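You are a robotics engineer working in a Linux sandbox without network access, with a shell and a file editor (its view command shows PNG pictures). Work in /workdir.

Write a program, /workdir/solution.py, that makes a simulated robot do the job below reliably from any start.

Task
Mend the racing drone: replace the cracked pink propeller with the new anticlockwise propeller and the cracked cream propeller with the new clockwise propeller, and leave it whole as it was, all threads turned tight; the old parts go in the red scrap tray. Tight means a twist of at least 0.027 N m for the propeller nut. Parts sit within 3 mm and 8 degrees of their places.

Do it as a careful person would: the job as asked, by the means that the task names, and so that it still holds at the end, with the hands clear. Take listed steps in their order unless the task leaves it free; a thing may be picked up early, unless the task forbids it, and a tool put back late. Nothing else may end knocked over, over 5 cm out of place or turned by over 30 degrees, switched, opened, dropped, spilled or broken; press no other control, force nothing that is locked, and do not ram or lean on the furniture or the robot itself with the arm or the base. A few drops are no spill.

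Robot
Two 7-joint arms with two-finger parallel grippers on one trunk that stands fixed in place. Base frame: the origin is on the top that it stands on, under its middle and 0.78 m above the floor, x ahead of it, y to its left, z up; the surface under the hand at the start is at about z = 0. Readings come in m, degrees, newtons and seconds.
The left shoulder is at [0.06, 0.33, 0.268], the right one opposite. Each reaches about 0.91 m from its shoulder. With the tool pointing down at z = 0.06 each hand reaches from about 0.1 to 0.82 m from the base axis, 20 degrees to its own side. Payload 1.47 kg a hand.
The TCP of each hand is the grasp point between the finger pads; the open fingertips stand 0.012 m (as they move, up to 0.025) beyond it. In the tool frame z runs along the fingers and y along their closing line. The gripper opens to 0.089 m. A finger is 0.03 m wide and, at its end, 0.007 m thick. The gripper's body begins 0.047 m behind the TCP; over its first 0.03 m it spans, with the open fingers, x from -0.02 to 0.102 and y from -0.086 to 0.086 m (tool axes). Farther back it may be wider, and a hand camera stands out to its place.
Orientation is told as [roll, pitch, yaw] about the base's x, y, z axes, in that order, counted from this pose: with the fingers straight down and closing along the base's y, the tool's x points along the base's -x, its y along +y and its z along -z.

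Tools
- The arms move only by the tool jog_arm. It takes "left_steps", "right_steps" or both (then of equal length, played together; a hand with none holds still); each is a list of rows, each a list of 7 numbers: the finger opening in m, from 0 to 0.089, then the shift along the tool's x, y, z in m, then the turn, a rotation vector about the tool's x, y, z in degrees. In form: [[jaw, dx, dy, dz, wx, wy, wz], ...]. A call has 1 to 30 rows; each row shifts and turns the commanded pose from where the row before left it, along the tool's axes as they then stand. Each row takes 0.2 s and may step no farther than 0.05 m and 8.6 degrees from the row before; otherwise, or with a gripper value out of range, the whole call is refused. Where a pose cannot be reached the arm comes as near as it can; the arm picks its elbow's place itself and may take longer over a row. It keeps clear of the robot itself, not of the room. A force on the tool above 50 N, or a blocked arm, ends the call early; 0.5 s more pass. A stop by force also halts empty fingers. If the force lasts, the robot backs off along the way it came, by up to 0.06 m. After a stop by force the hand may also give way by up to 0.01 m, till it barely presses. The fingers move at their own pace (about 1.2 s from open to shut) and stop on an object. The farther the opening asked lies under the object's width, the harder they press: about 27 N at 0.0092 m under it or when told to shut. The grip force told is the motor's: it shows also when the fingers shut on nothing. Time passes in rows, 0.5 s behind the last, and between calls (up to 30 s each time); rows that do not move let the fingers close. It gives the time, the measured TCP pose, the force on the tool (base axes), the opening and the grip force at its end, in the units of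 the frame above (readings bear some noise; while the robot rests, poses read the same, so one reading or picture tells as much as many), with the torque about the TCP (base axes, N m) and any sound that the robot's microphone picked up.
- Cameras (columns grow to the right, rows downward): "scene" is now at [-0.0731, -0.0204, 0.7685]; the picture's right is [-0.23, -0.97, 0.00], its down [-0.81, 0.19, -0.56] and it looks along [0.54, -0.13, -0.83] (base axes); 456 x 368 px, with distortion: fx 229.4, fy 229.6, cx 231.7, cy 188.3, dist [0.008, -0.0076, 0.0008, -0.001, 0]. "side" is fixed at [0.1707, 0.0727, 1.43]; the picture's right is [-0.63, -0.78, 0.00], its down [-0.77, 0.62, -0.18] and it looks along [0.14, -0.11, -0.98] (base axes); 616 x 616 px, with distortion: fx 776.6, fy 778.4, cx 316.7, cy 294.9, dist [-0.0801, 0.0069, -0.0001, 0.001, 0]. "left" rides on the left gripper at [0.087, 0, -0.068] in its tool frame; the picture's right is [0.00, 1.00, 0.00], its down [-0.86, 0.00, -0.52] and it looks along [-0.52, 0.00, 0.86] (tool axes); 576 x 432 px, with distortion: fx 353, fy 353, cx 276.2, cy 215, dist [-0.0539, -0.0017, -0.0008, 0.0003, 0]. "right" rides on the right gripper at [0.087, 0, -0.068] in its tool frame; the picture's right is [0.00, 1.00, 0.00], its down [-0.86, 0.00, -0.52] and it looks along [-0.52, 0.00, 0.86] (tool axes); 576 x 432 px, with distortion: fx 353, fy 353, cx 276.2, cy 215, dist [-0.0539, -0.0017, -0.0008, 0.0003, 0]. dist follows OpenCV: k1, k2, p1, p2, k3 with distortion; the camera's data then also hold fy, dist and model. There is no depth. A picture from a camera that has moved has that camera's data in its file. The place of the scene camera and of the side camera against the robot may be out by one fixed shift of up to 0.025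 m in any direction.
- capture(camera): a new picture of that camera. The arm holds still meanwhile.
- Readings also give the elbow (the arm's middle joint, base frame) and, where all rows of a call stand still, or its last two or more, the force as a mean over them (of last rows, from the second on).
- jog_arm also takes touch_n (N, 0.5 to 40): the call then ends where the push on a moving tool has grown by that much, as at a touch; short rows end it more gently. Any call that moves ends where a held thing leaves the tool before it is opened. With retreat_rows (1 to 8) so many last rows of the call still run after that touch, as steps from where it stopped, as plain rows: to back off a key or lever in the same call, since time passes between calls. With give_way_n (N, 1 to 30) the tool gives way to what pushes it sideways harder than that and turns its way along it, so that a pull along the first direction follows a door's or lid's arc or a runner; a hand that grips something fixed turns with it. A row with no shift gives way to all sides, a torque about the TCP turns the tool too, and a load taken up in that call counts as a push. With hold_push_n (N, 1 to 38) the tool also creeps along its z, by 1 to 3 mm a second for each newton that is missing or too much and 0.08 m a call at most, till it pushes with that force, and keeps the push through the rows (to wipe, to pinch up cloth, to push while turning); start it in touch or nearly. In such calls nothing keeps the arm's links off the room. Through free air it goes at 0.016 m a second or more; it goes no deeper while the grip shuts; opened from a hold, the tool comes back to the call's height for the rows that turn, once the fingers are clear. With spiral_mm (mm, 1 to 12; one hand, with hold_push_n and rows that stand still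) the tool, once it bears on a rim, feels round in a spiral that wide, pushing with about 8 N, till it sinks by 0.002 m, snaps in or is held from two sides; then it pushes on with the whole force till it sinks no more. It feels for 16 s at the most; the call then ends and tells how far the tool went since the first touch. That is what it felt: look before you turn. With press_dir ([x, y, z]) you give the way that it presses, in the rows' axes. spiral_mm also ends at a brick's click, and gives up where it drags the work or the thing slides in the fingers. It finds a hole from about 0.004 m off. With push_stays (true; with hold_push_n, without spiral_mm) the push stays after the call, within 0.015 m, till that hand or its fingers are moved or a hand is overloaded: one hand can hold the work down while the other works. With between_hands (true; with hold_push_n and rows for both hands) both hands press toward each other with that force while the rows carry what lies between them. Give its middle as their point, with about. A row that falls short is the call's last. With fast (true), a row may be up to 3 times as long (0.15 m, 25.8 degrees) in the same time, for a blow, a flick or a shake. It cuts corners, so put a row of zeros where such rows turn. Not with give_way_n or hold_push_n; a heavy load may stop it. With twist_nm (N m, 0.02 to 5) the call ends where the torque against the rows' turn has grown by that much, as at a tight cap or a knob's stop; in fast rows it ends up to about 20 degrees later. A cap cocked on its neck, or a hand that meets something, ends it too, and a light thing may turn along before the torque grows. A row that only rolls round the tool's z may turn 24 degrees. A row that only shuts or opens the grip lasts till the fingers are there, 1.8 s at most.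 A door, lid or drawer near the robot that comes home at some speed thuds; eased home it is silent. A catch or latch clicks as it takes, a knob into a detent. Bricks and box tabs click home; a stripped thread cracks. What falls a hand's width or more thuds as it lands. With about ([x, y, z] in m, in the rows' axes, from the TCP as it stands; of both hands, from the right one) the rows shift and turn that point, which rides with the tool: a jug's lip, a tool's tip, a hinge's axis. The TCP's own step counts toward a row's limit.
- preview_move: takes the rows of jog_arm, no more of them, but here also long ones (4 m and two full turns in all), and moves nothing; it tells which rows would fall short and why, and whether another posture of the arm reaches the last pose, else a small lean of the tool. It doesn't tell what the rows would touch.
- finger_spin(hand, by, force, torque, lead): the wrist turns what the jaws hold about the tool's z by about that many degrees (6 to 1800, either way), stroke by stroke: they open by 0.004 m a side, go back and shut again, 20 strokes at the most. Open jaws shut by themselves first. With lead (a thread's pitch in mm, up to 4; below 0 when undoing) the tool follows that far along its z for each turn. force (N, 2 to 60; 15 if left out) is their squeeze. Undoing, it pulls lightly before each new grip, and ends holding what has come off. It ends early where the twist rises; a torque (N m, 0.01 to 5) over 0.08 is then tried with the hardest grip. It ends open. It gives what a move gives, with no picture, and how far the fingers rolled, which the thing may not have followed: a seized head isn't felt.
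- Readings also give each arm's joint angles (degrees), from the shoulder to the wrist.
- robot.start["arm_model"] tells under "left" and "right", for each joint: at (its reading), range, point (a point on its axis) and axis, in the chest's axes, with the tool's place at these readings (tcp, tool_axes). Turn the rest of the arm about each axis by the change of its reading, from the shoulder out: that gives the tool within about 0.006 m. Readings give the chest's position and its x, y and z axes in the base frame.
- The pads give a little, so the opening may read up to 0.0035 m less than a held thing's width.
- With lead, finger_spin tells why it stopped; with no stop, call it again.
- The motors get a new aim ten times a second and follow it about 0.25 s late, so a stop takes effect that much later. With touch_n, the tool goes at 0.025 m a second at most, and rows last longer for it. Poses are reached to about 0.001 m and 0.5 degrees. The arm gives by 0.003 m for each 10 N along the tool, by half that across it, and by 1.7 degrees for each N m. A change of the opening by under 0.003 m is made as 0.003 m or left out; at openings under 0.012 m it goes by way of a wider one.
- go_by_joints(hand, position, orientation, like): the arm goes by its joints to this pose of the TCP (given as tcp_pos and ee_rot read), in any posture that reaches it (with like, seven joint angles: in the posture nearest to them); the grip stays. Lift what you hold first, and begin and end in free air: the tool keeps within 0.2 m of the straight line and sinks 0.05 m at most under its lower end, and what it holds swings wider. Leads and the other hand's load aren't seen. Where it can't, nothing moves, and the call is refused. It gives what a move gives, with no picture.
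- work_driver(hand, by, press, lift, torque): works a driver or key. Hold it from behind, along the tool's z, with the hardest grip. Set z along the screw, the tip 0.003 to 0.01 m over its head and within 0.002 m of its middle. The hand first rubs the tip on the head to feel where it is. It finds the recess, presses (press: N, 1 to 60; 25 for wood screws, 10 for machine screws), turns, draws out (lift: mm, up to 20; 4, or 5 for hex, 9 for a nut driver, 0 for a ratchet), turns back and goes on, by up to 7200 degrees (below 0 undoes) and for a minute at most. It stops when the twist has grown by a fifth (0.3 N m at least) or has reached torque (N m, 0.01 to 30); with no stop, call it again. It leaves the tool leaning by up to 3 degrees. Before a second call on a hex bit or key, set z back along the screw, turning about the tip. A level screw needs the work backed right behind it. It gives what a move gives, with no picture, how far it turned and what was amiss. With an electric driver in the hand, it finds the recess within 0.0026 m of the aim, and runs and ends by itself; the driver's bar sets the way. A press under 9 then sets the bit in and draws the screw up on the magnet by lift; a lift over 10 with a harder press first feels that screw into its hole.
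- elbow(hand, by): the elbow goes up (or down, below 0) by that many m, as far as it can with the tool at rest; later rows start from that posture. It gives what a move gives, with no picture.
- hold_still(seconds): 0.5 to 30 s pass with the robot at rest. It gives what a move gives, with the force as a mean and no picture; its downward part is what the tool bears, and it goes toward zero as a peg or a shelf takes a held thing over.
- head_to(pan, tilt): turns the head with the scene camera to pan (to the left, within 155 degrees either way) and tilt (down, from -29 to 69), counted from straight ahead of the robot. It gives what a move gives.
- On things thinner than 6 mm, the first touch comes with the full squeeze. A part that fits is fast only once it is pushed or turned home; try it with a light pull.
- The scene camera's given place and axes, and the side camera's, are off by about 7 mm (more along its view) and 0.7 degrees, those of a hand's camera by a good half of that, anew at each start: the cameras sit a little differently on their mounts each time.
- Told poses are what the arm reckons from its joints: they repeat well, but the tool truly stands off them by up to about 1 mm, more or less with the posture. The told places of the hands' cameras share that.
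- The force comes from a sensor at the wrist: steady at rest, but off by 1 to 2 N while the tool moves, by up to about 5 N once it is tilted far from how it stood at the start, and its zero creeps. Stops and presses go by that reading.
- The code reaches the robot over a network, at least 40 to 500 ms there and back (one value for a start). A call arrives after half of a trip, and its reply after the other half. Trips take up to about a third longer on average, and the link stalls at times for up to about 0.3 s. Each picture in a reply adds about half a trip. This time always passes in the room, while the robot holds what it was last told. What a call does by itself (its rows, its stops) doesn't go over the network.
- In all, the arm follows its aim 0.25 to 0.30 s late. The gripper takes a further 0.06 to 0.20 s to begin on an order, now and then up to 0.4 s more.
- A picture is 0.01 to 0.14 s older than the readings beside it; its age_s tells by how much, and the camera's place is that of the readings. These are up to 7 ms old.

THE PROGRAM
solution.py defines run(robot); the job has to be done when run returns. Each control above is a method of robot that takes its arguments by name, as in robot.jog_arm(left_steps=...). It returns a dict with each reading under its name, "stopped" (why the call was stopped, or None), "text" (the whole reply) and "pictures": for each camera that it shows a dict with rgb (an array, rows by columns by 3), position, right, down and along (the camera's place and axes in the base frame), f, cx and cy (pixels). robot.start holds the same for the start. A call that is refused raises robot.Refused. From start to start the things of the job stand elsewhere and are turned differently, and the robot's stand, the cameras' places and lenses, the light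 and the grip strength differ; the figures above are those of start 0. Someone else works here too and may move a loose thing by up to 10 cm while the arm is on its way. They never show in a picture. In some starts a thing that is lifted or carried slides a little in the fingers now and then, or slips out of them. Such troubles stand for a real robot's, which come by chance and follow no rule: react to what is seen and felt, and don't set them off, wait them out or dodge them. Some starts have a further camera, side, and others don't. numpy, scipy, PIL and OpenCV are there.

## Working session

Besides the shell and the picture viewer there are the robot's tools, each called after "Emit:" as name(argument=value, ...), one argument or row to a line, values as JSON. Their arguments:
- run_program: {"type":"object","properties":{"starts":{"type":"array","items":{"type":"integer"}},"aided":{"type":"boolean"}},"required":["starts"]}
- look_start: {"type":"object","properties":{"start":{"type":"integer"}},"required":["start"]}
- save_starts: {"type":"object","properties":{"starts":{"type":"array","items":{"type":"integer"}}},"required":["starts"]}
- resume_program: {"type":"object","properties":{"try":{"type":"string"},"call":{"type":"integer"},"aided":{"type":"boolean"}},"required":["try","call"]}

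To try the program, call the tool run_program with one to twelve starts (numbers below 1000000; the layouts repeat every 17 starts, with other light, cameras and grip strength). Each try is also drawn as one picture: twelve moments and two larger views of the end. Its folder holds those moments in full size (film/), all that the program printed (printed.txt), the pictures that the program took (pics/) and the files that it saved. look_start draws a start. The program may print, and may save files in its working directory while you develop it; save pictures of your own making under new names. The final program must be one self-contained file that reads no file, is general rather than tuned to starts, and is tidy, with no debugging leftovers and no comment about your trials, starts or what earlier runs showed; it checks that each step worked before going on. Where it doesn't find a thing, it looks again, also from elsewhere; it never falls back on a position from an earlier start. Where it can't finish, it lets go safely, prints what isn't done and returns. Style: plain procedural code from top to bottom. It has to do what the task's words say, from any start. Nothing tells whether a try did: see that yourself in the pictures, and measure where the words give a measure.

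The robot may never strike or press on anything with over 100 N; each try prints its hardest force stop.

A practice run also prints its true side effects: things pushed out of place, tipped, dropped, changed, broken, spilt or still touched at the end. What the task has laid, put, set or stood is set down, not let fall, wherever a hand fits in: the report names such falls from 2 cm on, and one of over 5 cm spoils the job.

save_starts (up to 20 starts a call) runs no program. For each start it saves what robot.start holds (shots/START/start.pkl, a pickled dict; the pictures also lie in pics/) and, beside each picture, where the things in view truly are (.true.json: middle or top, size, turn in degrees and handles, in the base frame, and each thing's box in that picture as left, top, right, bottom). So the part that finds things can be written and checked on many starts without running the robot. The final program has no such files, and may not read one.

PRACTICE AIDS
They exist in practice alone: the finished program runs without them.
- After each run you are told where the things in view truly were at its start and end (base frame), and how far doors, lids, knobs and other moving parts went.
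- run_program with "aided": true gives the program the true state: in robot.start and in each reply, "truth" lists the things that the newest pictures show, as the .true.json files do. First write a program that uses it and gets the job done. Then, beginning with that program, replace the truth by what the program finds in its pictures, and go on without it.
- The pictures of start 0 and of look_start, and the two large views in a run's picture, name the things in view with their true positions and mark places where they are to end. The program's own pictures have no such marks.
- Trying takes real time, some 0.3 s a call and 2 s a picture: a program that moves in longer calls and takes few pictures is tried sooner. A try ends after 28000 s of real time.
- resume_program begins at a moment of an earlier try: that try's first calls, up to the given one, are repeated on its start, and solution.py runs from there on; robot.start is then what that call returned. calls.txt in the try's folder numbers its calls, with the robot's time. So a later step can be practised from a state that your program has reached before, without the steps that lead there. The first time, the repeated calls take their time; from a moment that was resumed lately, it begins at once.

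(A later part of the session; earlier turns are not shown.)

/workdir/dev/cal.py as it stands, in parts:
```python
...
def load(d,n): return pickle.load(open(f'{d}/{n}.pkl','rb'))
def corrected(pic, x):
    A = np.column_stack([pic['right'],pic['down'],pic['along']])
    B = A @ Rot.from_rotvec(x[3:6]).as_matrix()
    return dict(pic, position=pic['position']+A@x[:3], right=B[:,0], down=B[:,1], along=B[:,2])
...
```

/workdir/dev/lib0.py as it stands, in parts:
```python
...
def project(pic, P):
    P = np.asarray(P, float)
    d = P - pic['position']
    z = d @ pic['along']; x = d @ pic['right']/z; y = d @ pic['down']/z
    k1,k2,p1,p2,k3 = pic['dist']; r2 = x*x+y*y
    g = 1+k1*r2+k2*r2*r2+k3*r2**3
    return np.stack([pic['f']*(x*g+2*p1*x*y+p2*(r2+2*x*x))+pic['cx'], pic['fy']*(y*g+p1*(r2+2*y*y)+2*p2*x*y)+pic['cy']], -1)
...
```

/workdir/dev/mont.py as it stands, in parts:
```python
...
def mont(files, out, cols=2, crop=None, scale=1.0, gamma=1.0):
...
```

Emit:
resume_program(
  try="015_start0",
  call=188,
  aided=true,
)

```text
start 0: the program ran to its end; ended at 357 s after 65 calls; force stops 0; side effects: nut fr is still touched; picture: runs/025_start0/film.png
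truly, at the start (base frame, m): clockwise propeller middle [0.461, -0.05, 0.035], turned -90.0 degrees; anticlockwise propeller middle [0.52, 0.27, 0.024], turned -70.0 degrees; anticlockwise propeller middle [0.332, -0.046, 0.035], turned -90.0 degrees; clockwise propeller middle [0.561, 0.146, 0.024], turned -70.0 degrees; propeller nut middle [0.472, -0.056, 0.041], turned -90.0 degrees; propeller nut middle [0.473, -0.234, 0.041], turned -90.0 degrees; propeller nut middle [0.336, -0.058, 0.041], turned -90.0 degrees; propeller nut middle [0.339, -0.237, 0.041], turned -90.0 degrees; cracked pink propeller middle [0.483, -0.238, 0.035], turned -90.0 degrees; cracked cream propeller middle [0.346, -0.228, 0.035], turned -90.0 degrees; red scrap tray top [0.295, -0.505, 0.004], turned -90.0 degrees; soldering iron middle [0.663, -0.542, 0.113], turned -91.0 degrees; red scrap tray middle [0.295, -0.505, 0.013], turned -90.0 degrees; soldering iron cord middle [0.485, -0.627, 0.037]; coiled cable middle [0.688, -0.394, 0.467], turned -4.0 degrees; drinking glass middle [0.605, -0.438, 0.052], turned -90.0 degrees
truly, at the end (base frame, m): clockwise propeller middle [0.461, -0.047, 0.036], turned -89.0 degrees; anticlockwise propeller middle [0.52, 0.27, 0.024], turned -71.0 degrees; anticlockwise propeller middle [0.333, -0.044, 0.039], turned -89.0 degrees; clockwise propeller middle [0.341, -0.224, 0.043], turned -53.0 degrees; propeller nut middle [0.341, -0.236, 0.055], turned 160.0 degrees; cracked pink propeller middle [0.485, -0.236, 0.04], turned -89.0 degrees; cracked cream propeller middle [0.295, -0.498, 0.008], turned -56.0 degrees; red scrap tray top [0.295, -0.508, 0.004], turned -90.0 degrees; front left motor middle [0.34, -0.236, 0.031], turned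 to 35.4 degrees (shut 0.0, open 360.0); racing drone middle [0.404, -0.144, 0.052], turned -89.0 degrees; rear left motor middle [0.474, -0.232, 0.027], turned to -0.0 degrees (shut 0.0, open 360.0); silicone repair mat middle [0.433, -0.166, 0.004], turned -90.0 degrees; battery connector middle [0.416, -0.107, 0.059], turned to 67.1 degrees (shut 0.0, open 82.0); front right motor middle [0.336, -0.057, 0.027], turned to 0.0 degrees (shut 0.0, open 360.0); rear right motor middle [0.472, -0.054, 0.023], turned to -0.0 degrees (shut 0.0, open 360.0); third screw box lid middle [0.556, -0.069, 0.01], turned to -0.0 degrees (shut 0.0, open 150.0)
truly, parts that move: front left motor turns from 0 (shut) to 360 (open) degrees: 33.1 at the start, -24.8 to 35.9 on the way, 35.4 at the end; rear left motor turns from 0 (shut) to 360 (open) degrees: 0 at the start, 0 to 0 on the way, -0 at the end; battery connector turns from 0 (shut) to 82 (open) degrees: 67.1 at the start, 67.1 to 67.1 on the way, 67.1 at the end; front right motor turns from 0 (shut) to 360 (open) degrees: -0 at the start, -0 to -0 on the way, 0 at the end; rear right motor turns from 0 (shut) to 360 (open) degrees: 0 at the start, 0 to 0 on the way, -0 at the end; third screw box lid turns from 0 (shut) to 150 (open) degrees: -0 at the start, -0 to -0 on the way, -0 at the end
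(1.5, 0) [ 1.6 -0.2 74.9]      [([0.339, -0.239, 0.05], 160.0, [0.047, 0.054], 1)]
  circ t 291.8 r [0.3385, -0.2377, 0.0702] [-0.1, -0.5, -140.2] F [-3.8, 0.1, 2.8] T [-0.16, 0.07, 0.0] w 0.0081 g 21.5  
      [([0.338, -0.238, 0.022], 33.3, None, None)]
      [([0.338, -0.238, 0.046], 160.0, [0.042, 0.049], 0)]
  up t 295.7 r [0.3399, -0.2367, 0.0785] [-0.1, 0.0, -80.1] F [0.6, 1.2, -3.0] T [-0.06, -0.01, -0.01] w 0.0081 g 15.8  
      [([0.34, -0.237, 0.054], 160.0, [0.05, 0.058], 2)]
[0.34, -0.238, 0.031]
(0, 1.5) [-0.3  2.3 70.5]      [([0.339, -0.236, 0.046], 100.0, [0.042, 0.049], 0)]
  up t 308.2 r [0.3394, -0.2348, 0.079] [0.1, -0.1, -80.3] F [0.2, 0.9, -2.7] T [-0.05, -0.01, 0.0] w 0.0081 g 14.9  
      [([0.34, -0.236, 0.053], 160.0, [0.049, 0.057], 2)]
[0.34, -0.236, 0.03]
(-1.5, 0) [-2.  -1.  75.2]      [([0.337, -0.237, 0.05], 100.0, [0.046, 0.053], 1)]
  circ t 325.6 r [0.338, -0.2354, 0.0707] [0.0, -0.2, -140.0] F [-1.7, -1.2, 1.9] T [-0.14, 0.1, 0.01] w 0.0081 g 15.4  
      [([0.337, -0.236, 0.022], -23.9, None, None)]
      [([0.337, -0.236, 0.046], 100.0, [0.042, 0.049], 0)]
  up t 328.9 r [0.3399, -0.2343, 0.0783] [-0.1, 0.2, -79.8] F [0.9, 1.1, -3.1] T [-0.08, 0.05, 0.0] w 0.0081 g 14.9  
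      [([0.34, -0.235, 0.053], 160.0, [0.05, 0.057], 2)]
[0.339, -0.236, 0.03]
(0, -1.5) [-0.2 -1.7 74.7]      [([0.337, -0.238, 0.05], 100.0, [0.046, 0.053], 1)]
  circ t 340.9 r [0.3384, -0.236, 0.0704] [-0.1, -0.4, -140.1] F [-3.9, -0.4, 3.0] T [-0.08, 0.13, -0.01] w 0.0081 g 14.4  
      [([0.337, -0.237, 0.022], -24.4, None, None)]
      [([0.337, -0.237, 0.046], 100.0, [0.042, 0.049], 0)]
  up t 344.2 r [0.3404, -0.2353, 0.0789] [0.1, 0.0, -79.9] F [0.5, 0.5, -2.6] T [-0.02, 0.02, -0.02] w 0.0081 g 15.1  
      [([0.341, -0.236, 0.054], 160.0, [0.051, 0.058], 2)]
[0.34, -0.237, 0.031]
(1.5, 1.5) [ 1.5  1.5 70.9]      [([0.34, -0.236, 0.046], 100.0, [0.042, 0.049], 0)]
  up t 356.6 r [0.341, -0.2343, 0.0795] [0.0, -0.1, -80.0] F [0.7, 0.8, -2.8] T [-0.03, 0.03, -0.01] w 0.0081 g 15.4  
      [([0.341, -0.236, 0.055], 160.0, [0.051, 0.058], 2)]
[0.34, -0.236, 0.031]
```

```bash
cd /workdir; cut -c1-170 runs/025_start0/printed.txt
```

```text
(1.5, 0) [ 1.6 -0.2 74.9]      [([0.339, -0.239, 0.05], 160.0, [0.047, 0.054], 1)]
  circ t 291.8 r [0.3385, -0.2377, 0.0702] [-0.1, -0.5, -140.2] F [-3.8, 0.1, 2.8] T [-0.16, 0.07, 0.0] w 0.0081 g 21.5  
      [([0.338, -0.238, 0.022], 33.3, None, None)]
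      [([0.338, -0.238, 0.046], 160.0, [0.042, 0.049], 0)]
  up t 295.7 r [0.3399, -0.2367, 0.0785] [-0.1, 0.0, -80.1] F [0.6, 1.2, -3.0] T [-0.06, -0.01, -0.01] w 0.0081 g 15.8  
      [([0.34, -0.237, 0.054], 160.0, [0.05, 0.058], 2)]
[0.34, -0.238, 0.031]
(0, 1.5) [-0.3  2.3 70.5]      [([0.339, -0.236, 0.046], 100.0, [0.042, 0.049], 0)]
  up t 308.2 r [0.3394, -0.2348, 0.079] [0.1, -0.1, -80.3] F [0.2, 0.9, -2.7] T [-0.05, -0.01, 0.0] w 0.0081 g 14.9  
      [([0.34, -0.236, 0.053], 160.0, [0.049, 0.057], 2)]
[0.34, -0.236, 0.03]
(-1.5, 0) [-2.  -1.  75.2]      [([0.337, -0.237, 0.05], 100.0, [0.046, 0.053], 1)]
  circ t 325.6 r [0.338, -0.2354, 0.0707] [0.0, -0.2, -140.0] F [-1.7, -1.2, 1.9] T [-0.14, 0.1, 0.01] w 0.0081 g 15.4  
      [([0.337, -0.236, 0.022], -23.9, None, None)]
      [([0.337, -0.236, 0.046], 100.0, [0.042, 0.049], 0)]
  up t 328.9 r [0.3399, -0.2343, 0.0783] [-0.1, 0.2, -79.8] F [0.9, 1.1, -3.1] T [-0.08, 0.05, 0.0] w 0.0081 g 14.9  
      [([0.34, -0.235, 0.053], 160.0, [0.05, 0.057], 2)]
[0.339, -0.236, 0.03]
(0, -1.5) [-0.2 -1.7 74.7]      [([0.337, -0.238, 0.05], 100.0, [0.046, 0.053], 1)]
  circ t 340.9 r [0.3384, -0.236, 0.0704] [-0.1, -0.4, -140.1] F [-3.9, -0.4, 3.0] T [-0.08, 0.13, -0.01] w 0.0081 g 14.4  
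      [([0.337, -0.237, 0.022], -24.4, None, None)]
      [([0.337, -0.237, 0.046], 100.0, [0.042, 0.049], 0)]
  up t 344.2 r [0.3404, -0.2353, 0.0789] [0.1, 0.0, -79.9] F [0.5, 0.5, -2.6] T [-0.02, 0.02, -0.02] w 0.0081 g 15.1  
      [([0.341, -0.236, 0.054], 160.0, [0.051, 0.058], 2)]
[0.34, -0.237, 0.031]
(1.5, 1.5) [ 1.5  1.5 70.9]      [([0.34, -0.236, 0.046], 100.0, [0.042, 0.049], 0)]
  up t 356.6 r [0.341, -0.2343, 0.0795] [0.0, -0.1, -80.0] F [0.7, 0.8, -2.8] T [-0.03, 0.03, -0.01] w 0.0081 g 15.4  
      [([0.341, -0.236, 0.055], 160.0, [0.051, 0.058], 2)]
[0.34, -0.236, 0.031]
```

```bash
cd /workdir; cat > dev/v3.py <<'E'
import sys; sys.path.insert(0,'dev')
from cal import *
from mont import mont
ims=[]
def crop(p,P,r=56,s=3.4):
    u,v=project(p,P); im=cv2.getRectSubPix(p['rgb'],(2*r,2*r),(float(u),float(v)))
    return cv2.resize(im,None,fx=s,fy=s,interpolation=cv2.INTER_CUBIC)[:,:,::-1].copy()
for d in ('runs/024_start8','runs/024_start0','runs/024_start16'):
    off=load(d,'off'); x=np.load(d+'/x.npy')
    for n,M in (('ptop',[.473,-.234,.035]),('pv0',[.473,-.234,.035]),('pv1',[.473,-.234,.035]),('cv0',[.339,-.237,.035]),('cv1',[.339,-.237,.035])):
        ims.append(crop(corrected(load(d,n),x),off+M))
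for n in ('n0','o0','o6','o2','q1'):
    ims.append(crop(load('runs/012_start0',n),[.339,-.239,.04]))
mont(ims,'view/m.png',5)
E
python3 dev/v3.py
```

```text
(no output)
```

View /workdir/view/m.png

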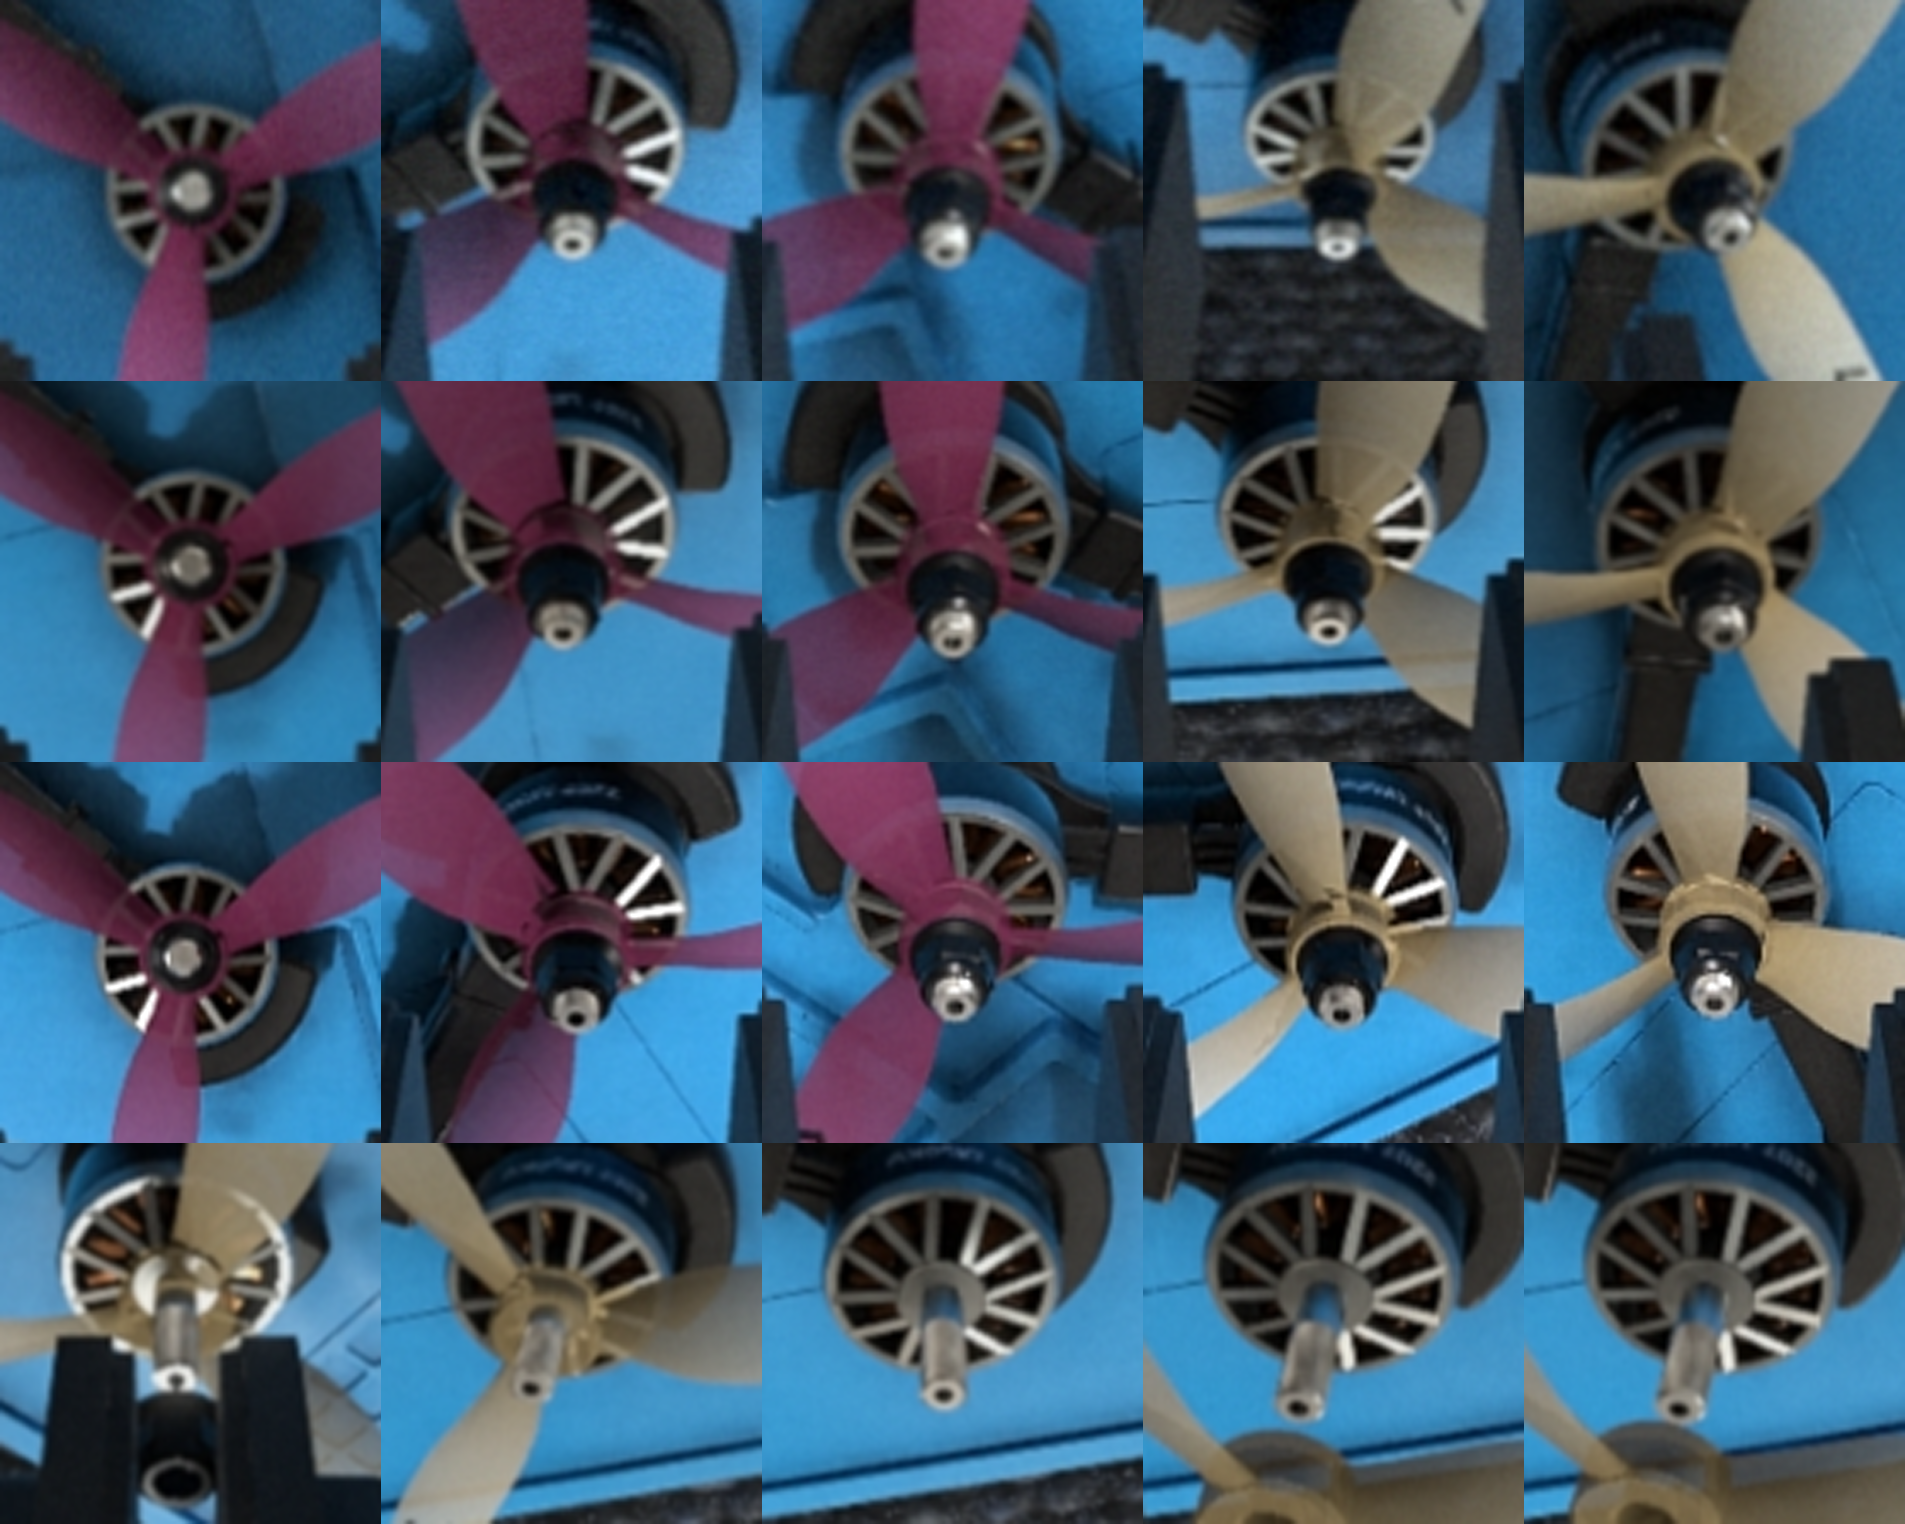

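```bash
cd /workdir; ls; ls dev; cat dev/lib0.py
```

```text
dev
pics
runs
shots
solution.py
start0
view
c2.py
c3.py
c4.py
cal.py
e1.py
e10.py
e11.py
e12.py
e13.py
e14.py
e15.py
e16.py
e17.py
e18.py
e19.py
e2.py
e20.py
e21.py
e22.py
e23.py
e24.py
e3.py
e4.py
e5.py
e6.py
e7.py
e8.py
e9.py
k1.py
k2.py
k3.py
k4.py
k5.py
k6.py
lib0.py
mont.py
v1.py
v2.py
v3.py
import numpy as np, cv2, pickle, time
from scipy.spatial.transform import Rotation as Rot
R0 = np.diag([-1.0, 1.0, -1.0])
S = {}
def rotm(rpy):
    if np.shape(rpy) == (3,3): return np.array(rpy)
    return Rot.from_euler('xyz', rpy, degrees=True).as_matrix() @ R0
def note(r, tag=''):
    S['last'] = r
    return r
def pose(h):
    r = S['last']
    return np.array(r[h+'_tcp_pos']), rotm(r[h+'_ee_rot'])
def sync(h): S['cmd'][h] = pose(h)
def show(h, tag='', j=False):
    r = S['last']
    print(tag, 't', r['t'], h[0], r[h+'_tcp_pos'], r[h+'_ee_rot'], 'F', r[h+'_ft_force'], 'T', r[h+'_torque'], 'w', r[h+'_width'], 'g', r[h+'_grasp_force'], r[h+'_joint angles'] if j else '', (r['stopped'] or '')[:60])
def extra(r):
    skip = ('t:', 'left_', 'right_', 'chest', 'head pan')
    print('   >>', ' | '.join(l for l in r['text'].split('\n') if not l.startswith(skip)))
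def rows_to(h, p, rpy, jaw, step=0.04, ang=8.0):
    p0, Ra = S['cmd'][h]
    Rb = rotm(rpy)
    rv = Rot.from_matrix(Ra.T @ Rb).as_rotvec(degrees=True)
    d = np.array(p) - p0
    n = int(max(1, np.ceil(np.linalg.norm(d)/step), np.ceil(np.linalg.norm(rv)/ang)))
    rows = []
    R = Ra
    for i in range(n):
        rows.append([jaw, *(R.T @ d / n), *(rv/n)])
        R = R @ Rot.from_rotvec(rv/n, degrees=True).as_matrix()
    return [[float(x) for x in r] for r in rows]
def move(h, p, rpy, jaw=None, step=0.04, **kw):
    if jaw is None: jaw = S['jaw'][h]
    S['jaw'][h] = jaw
    rows = rows_to(h, p, rpy, jaw, step)
    S['cmd'][h] = (np.array(p, float), rotm(rpy))
    for i in range(0, len(rows), 30):
        r = note(S['robot'].jog_arm(**{h+'_steps': rows[i:i+30]}, **kw))
        if r['stopped']:
            sync(h); break
    return r
def grip(h, jaw):
    S['jaw'][h] = jaw
    return note(S['robot'].jog_arm(**{h+'_steps': [[jaw,0,0,0,0,0,0]]}))
def still(s=0.5): return note(S['robot'].hold_still(seconds=s))
def snap(cam, name=None):
    r = S['robot'].capture(camera=cam)
    pic = dict(r['pictures'][cam])
    if name:
        pic['reading'] = {k: v for k, v in S['last'].items() if k not in ('pictures',)}
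        pic['truth'] = r.get('truth')
        pickle.dump(pic, open(name+'.pkl', 'wb'))
    return pic
def init(robot):
    S['robot'] = robot; note(robot.start)
    S['jaw'] = {h: min(0.089, robot.start[h+'_width']) for h in ('left', 'right')}
    S['cmd'] = {h: pose(h) for h in ('left', 'right')}
def aim(heading, elev, roll=0.0):
    """tool z along heading (deg), elev degrees below level; roll 0: camera on top"""
    a, e = np.radians(heading), np.radians(elev)
    z = np.array([np.cos(a)*np.cos(e), np.sin(a)*np.cos(e), -np.sin(e)])
    x = np.array([np.cos(a)*np.sin(e), np.sin(a)*np.sin(e), np.cos(e)])
    return np.column_stack([x, np.cross(z, x), z]) @ Rot.from_euler('z', roll, degrees=True).as_matrix()
def rpy_of(R): return [float(v) for v in Rot.from_matrix(R @ R0.T).as_euler('xyz', degrees=True)]
def goj(h, p, R, like=None):
    kw = dict(like=like) if like is not None else {}
    r = note(S['robot'].go_by_joints(hand=h, position=[float(v) for v in p], orientation=rpy_of(rotm(R)), **kw))
    S['cmd'][h] = (np.array(p, float), rotm(R))
    return r
def chain(h, q):
    m = S['model'][h]
    R, t = np.eye(3), S['chest'].copy()
    pts, axes = [], []
    for k in range(7):
        a, p = np.array(m['axis'][k]), np.array(m['point'][k])
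        a = a/np.linalg.norm(a)
        pts.append(R @ p + t); axes.append(R @ a)
        Rk = cv2.Rodrigues(a*np.radians(q[k]-m['at'][k]))[0]
        t = t + R @ (p - Rk @ p); R = R @ Rk
    return R @ np.array(m['tcp']) + t, R @ np.array(m['tool_axes']).T, np.array(pts), np.array(axes)
def ik(h, p, R, q0, pull=0.2, iters=80, w=None):
    q = np.array(q0, float); q0 = q.copy()
    lim = np.array(S['model'][h]['range'])
    for i in range(iters):
        tp, tR, pts, axes = chain(h, q)
        e = np.r_[p - tp, 0.3*cv2.Rodrigues(R @ tR.T)[0].ravel()]
        J = np.vstack([np.cross(axes, tp-pts).T, 0.3*axes.T])
        Ji = J.T @ np.linalg.inv(J @ J.T + 1e-4*np.eye(6))
        dq = Ji @ e
        if i < iters-15: dq = dq + pull*(np.eye(7) - Ji @ J) @ (np.radians(q0-q)*(w if w is not None else 1))
        dq *= min(1, 0.3/max(1e-9, np.abs(dq).max()))
        q = np.clip(q + np.degrees(dq), lim[:,0]+3, lim[:,1]-3)
    return q, np.linalg.norm(e)
def init_model(start):
    S['model'] = start['arm_model']; S['chest'] = np.array(start['chest position'])
def posture(h, p, R):
    if h == 'right':
        b = np.degrees(np.arctan2(p[1]+0.33, p[0]-0.06))
        yaw = np.degrees(np.arctan2(-R[1,0], -R[0,0]))
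        j7 = 180 - (yaw - b) % 360
        return ik(h, np.array(p), R, [b,0,0,130,0,45,j7], w=np.array([1,0,1,0,1,0,0]))
    b = np.degrees(np.arctan2(p[1]-0.33, p[0]-0.06))
    yaw = np.degrees(np.arctan2(-R[1,0], -R[0,0]))
    j7 = (yaw - b) % 360 - 180
    return ik(h, np.array(p), R, [-b,20,0,110,0,30,j7], w=np.array([1,0,1,0,0.5,0,0]))
def go(h, p, R):
    R = rotm(R)
    q, e = posture(h, p, R)
    r = goj(h, p, R, like=[float(v) for v in q])
    return r
def Kof(pic): return np.array([[pic['f'],0,pic['cx']],[0,pic.get('fy',pic['f']),pic['cy']],[0,0,1]])
def project(pic, P):
    P = np.asarray(P, float)
    d = P - pic['position']
    z = d @ pic['along']; x = d @ pic['right']/z; y = d @ pic['down']/z
    k1,k2,p1,p2,k3 = pic['dist']; r2 = x*x+y*y
    g = 1+k1*r2+k2*r2*r2+k3*r2**3
    return np.stack([pic['f']*(x*g+2*p1*x*y+p2*(r2+2*x*x))+pic['cx'], pic['fy']*(y*g+p1*(r2+2*y*y)+2*p2*x*y)+pic['cy']], -1)
def ray(pic, uv):
    x,y = cv2.undistortPoints(np.array([[uv]],float),Kof(pic),np.array(pic['dist']))[0,0]
    return x*pic['right']+y*pic['down']+pic['along']
def onplane(pic, uv, z):
    d = ray(pic, uv); return pic['position']+d*(z-pic['position'][2])/d[2]
def ortho(pic, c, z, half, res):
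    """x to the right, y up"""
    g = np.arange(-half, half+res/2, res)
    X, Y = np.meshgrid(c[0]+g, c[1]-g)
    uv = project(pic, np.stack([X,Y,np.full_like(X,z)],-1)).astype(np.float32)
    return cv2.remap(pic['rgb'], uv[...,0], uv[...,1], cv2.INTER_CUBIC)
def tr(cam, name, near, save=None, rad=0.05):
    r = S['robot'].capture(camera=cam)
    if save: pickle.dump(dict(r['pictures'][cam], reading={k:v for k,v in S['last'].items() if k!='pictures'}), open(save+'.pkl','wb'))
    print('     ', [(t['centre'], t.get('yaw', t.get('now')), t.get('foot_top_z'), t.get('tilt')) for t in r.get('truth') or []
        if name in t['name'] and 'centre' in t and np.hypot(t['centre'][0]-near[0], t['centre'][1]-near[1])<rad])
def unit(b): return np.array([np.cos(np.radians(b)), np.sin(np.radians(b)), 0])
def Z(z): return np.array([0,0,z])
def settle(h, p, R, tol=0.00025, tries=6, ztol=0.0005):
    R = rotm(R); p = np.array(p)
    for i in range(tries):
        q, Q = pose(h)
        e = p - q; rv = Rot.from_matrix(Q.T @ R).as_rotvec(degrees=True)
        if np.hypot(*e[:2]) < tol and abs(e[2]) < ztol and np.abs(rv[:2]).max() < 0.35 and abs(rv[2]) < 1: break
        note(S['robot'].jog_arm(**{h+'_steps': [[S['jaw'][h], *map(float, Q.T @ e*0.7), *map(float, rv*0.5)], [S['jaw'][h],0,0,0,0,0,0]]}))
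    S['cmd'][h] = (p, R)
    return i
CAM = np.array([0.087,0,-0.068])
def bearing(p, h='right'): return np.degrees(np.arctan2(p[1]+(0.33 if h=='right' else -0.33), p[0]-0.06))
def overhead(c, height, heading):
    R = aim(heading, 58.8); return np.array([c[0],c[1],height]) - R @ CAM, R
def find(truth, name): return [t for t in truth if t['name']==name and 'centre' in t]
```

```bash
cd /workdir; cat dev/e23.py; echo ------; cat dev/e24.py; ls runs
```

```text
def run(robot):
    init(robot); init_model(robot.start)
    T = robot.start['truth']
    pk = np.array(find(T,'cracked pink propeller')[0]['centre'])
    off = np.round((pk-[0.483,-0.238,0.035])/0.05)*0.05
    PK = off+[0.473,-0.234,0]; CR = off+[0.339,-0.237,0]; C = off+[0.42,-0.16,0]
    pickle.dump(off, open('off.pkl','wb'))
    pickle.dump(robot.start['pictures']['scene'], open('scene0.pkl','wb'))
    go('left', [0.2,0.55,0.25], [0,0,150])
    h='right'
    p,R = overhead(C, 0.34, bearing(C)); go(h,p,R); snap(h,'survey')
    K = CR+[0.03,-0.03,0]; b = bearing(K)
    S['jaw'][h]=0.03
    move(h, K+Z(0.13), [0,0,b+180]); snap(h,'k0')
    for i,a in enumerate((270,90)):
        if a==90: move(h, K+Z(0.13), [0,0,b+180])
        move(h, K+Z(0.13), [0,0,b+a]); snap(h,'k%d'%(i+1))
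    move(h, K+[0.0,-0.06,0.17], [0,0,b+135]); snap(h,'k3')
    for n,M,hd in (('p',PK,75),('c',CR,40)):
        b = bearing(M)
        p,R = overhead(M, 0.215, hd); move(h,p,R); snap(h,n+'top')
        move(h, M+Z(0.11), [0,0,b+180]); 
        move(h, M+Z(0.085), [0,0,b+160]); snap(h,n+'v0')
        move(h, M+Z(0.085), [0,0,b+50]); snap(h,n+'v1')
        move(h, M+Z(0.14), [0,0,b+140]); 
    Tr = off+[0.295,-0.505,0]
    S['jaw'][h]=0.089
    p,R = overhead(Tr, 0.30, bearing(Tr)-60); go(h,p,R); snap(h,'tray'); show(h,'tray',True)
    St = off+[0.48,0.19,0]
    p,R = overhead(St, 0.34, bearing(St)); go(h,p,R); pic=snap(h,'stand'); show(h,'stand',True)
    for n,name in (('np','anticlockwise propeller'),('nc','clockwise propeller')):
        c = [t for t in find(pic['truth'],name) if t['centre'][2]<0.03]
        if not c: print('not seen', name); continue
        c = np.array(c[0]['centre'])
        p,R = overhead(c, 0.19, bearing(c)); move(h,p,R); snap(h,n); show(h,n,True)
        move(h,p-Z(0.02),R); pic=snap(h,n+'2')
------
def circle(h, jaw, r1, turns, n):
    t = np.linspace(0,1,n+1); rad = r1*np.minimum(1, 0.35+t); rad[0]=0
    P = np.c_[rad*np.cos(2*np.pi*turns*t), rad*np.sin(2*np.pi*turns*t)]
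    return [[jaw,float(a),float(b),0,0,0,0] for a,b in np.diff(P,axis=0)]
def run(robot):
    init(robot); init_model(robot.start)
    h='right'; S['jaw'][h]=0.004; S['jaw']['left']=0
    M = np.array([0.3378,-0.2384,0])
    for d in [(1.5,0),(0,1.5),(-1.5,0),(0,-1.5),(1.5,1.5)]:
        P = M+np.array([d[0],d[1],0])/1000
        move(h, P+Z(0.0775), [0,0,220]); n=settle(h, P+Z(0.0775), [0,0,220])
        r=move(h, P+Z(0.066), [0,0,220], step=0.001, touch_n=1.5); a=pose(h)[0]; print(d, ((a-M)*1000).round(1), end=''); tr(h,'nut',M)
        if a[2]>0.073:
            r = note(robot.jog_arm(right_steps=circle(h,0.004,0.0018,2,30), hold_push_n=2)); show(h,'  circ'); tr(h,'motor',M); tr(h,'nut',M)
        sync(h); p,R=pose(h)
        r = note(robot.jog_arm(right_steps=[[0.004,0,0,-0.0001,0,0,-20]]*3)); sync(h); p,R=pose(h)
        r = move(h, [p[0],p[1],0.079], R, step=0.002); show(h,'  up'); tr(h,'nut',M)
        t = [x for x in robot.capture(camera=h)['truth'] if x['name']=='front left motor']; print(t and t[0]['centre'])
        M = np.array([p[0],p[1],0]) if p[2]<0.073 else M
002_start0
003_start0
004_start0
005_start0
006_start0
007_start0
008_start0
009_start0
010_start0
011_start0
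012_start0
013_start0
014_start0
015_start0
016_start0
017_start0
018_start0
019_start0
020_start0
021_start0
022_start0
023_start0
024_start0
024_start16
024_start8
025_start0
```

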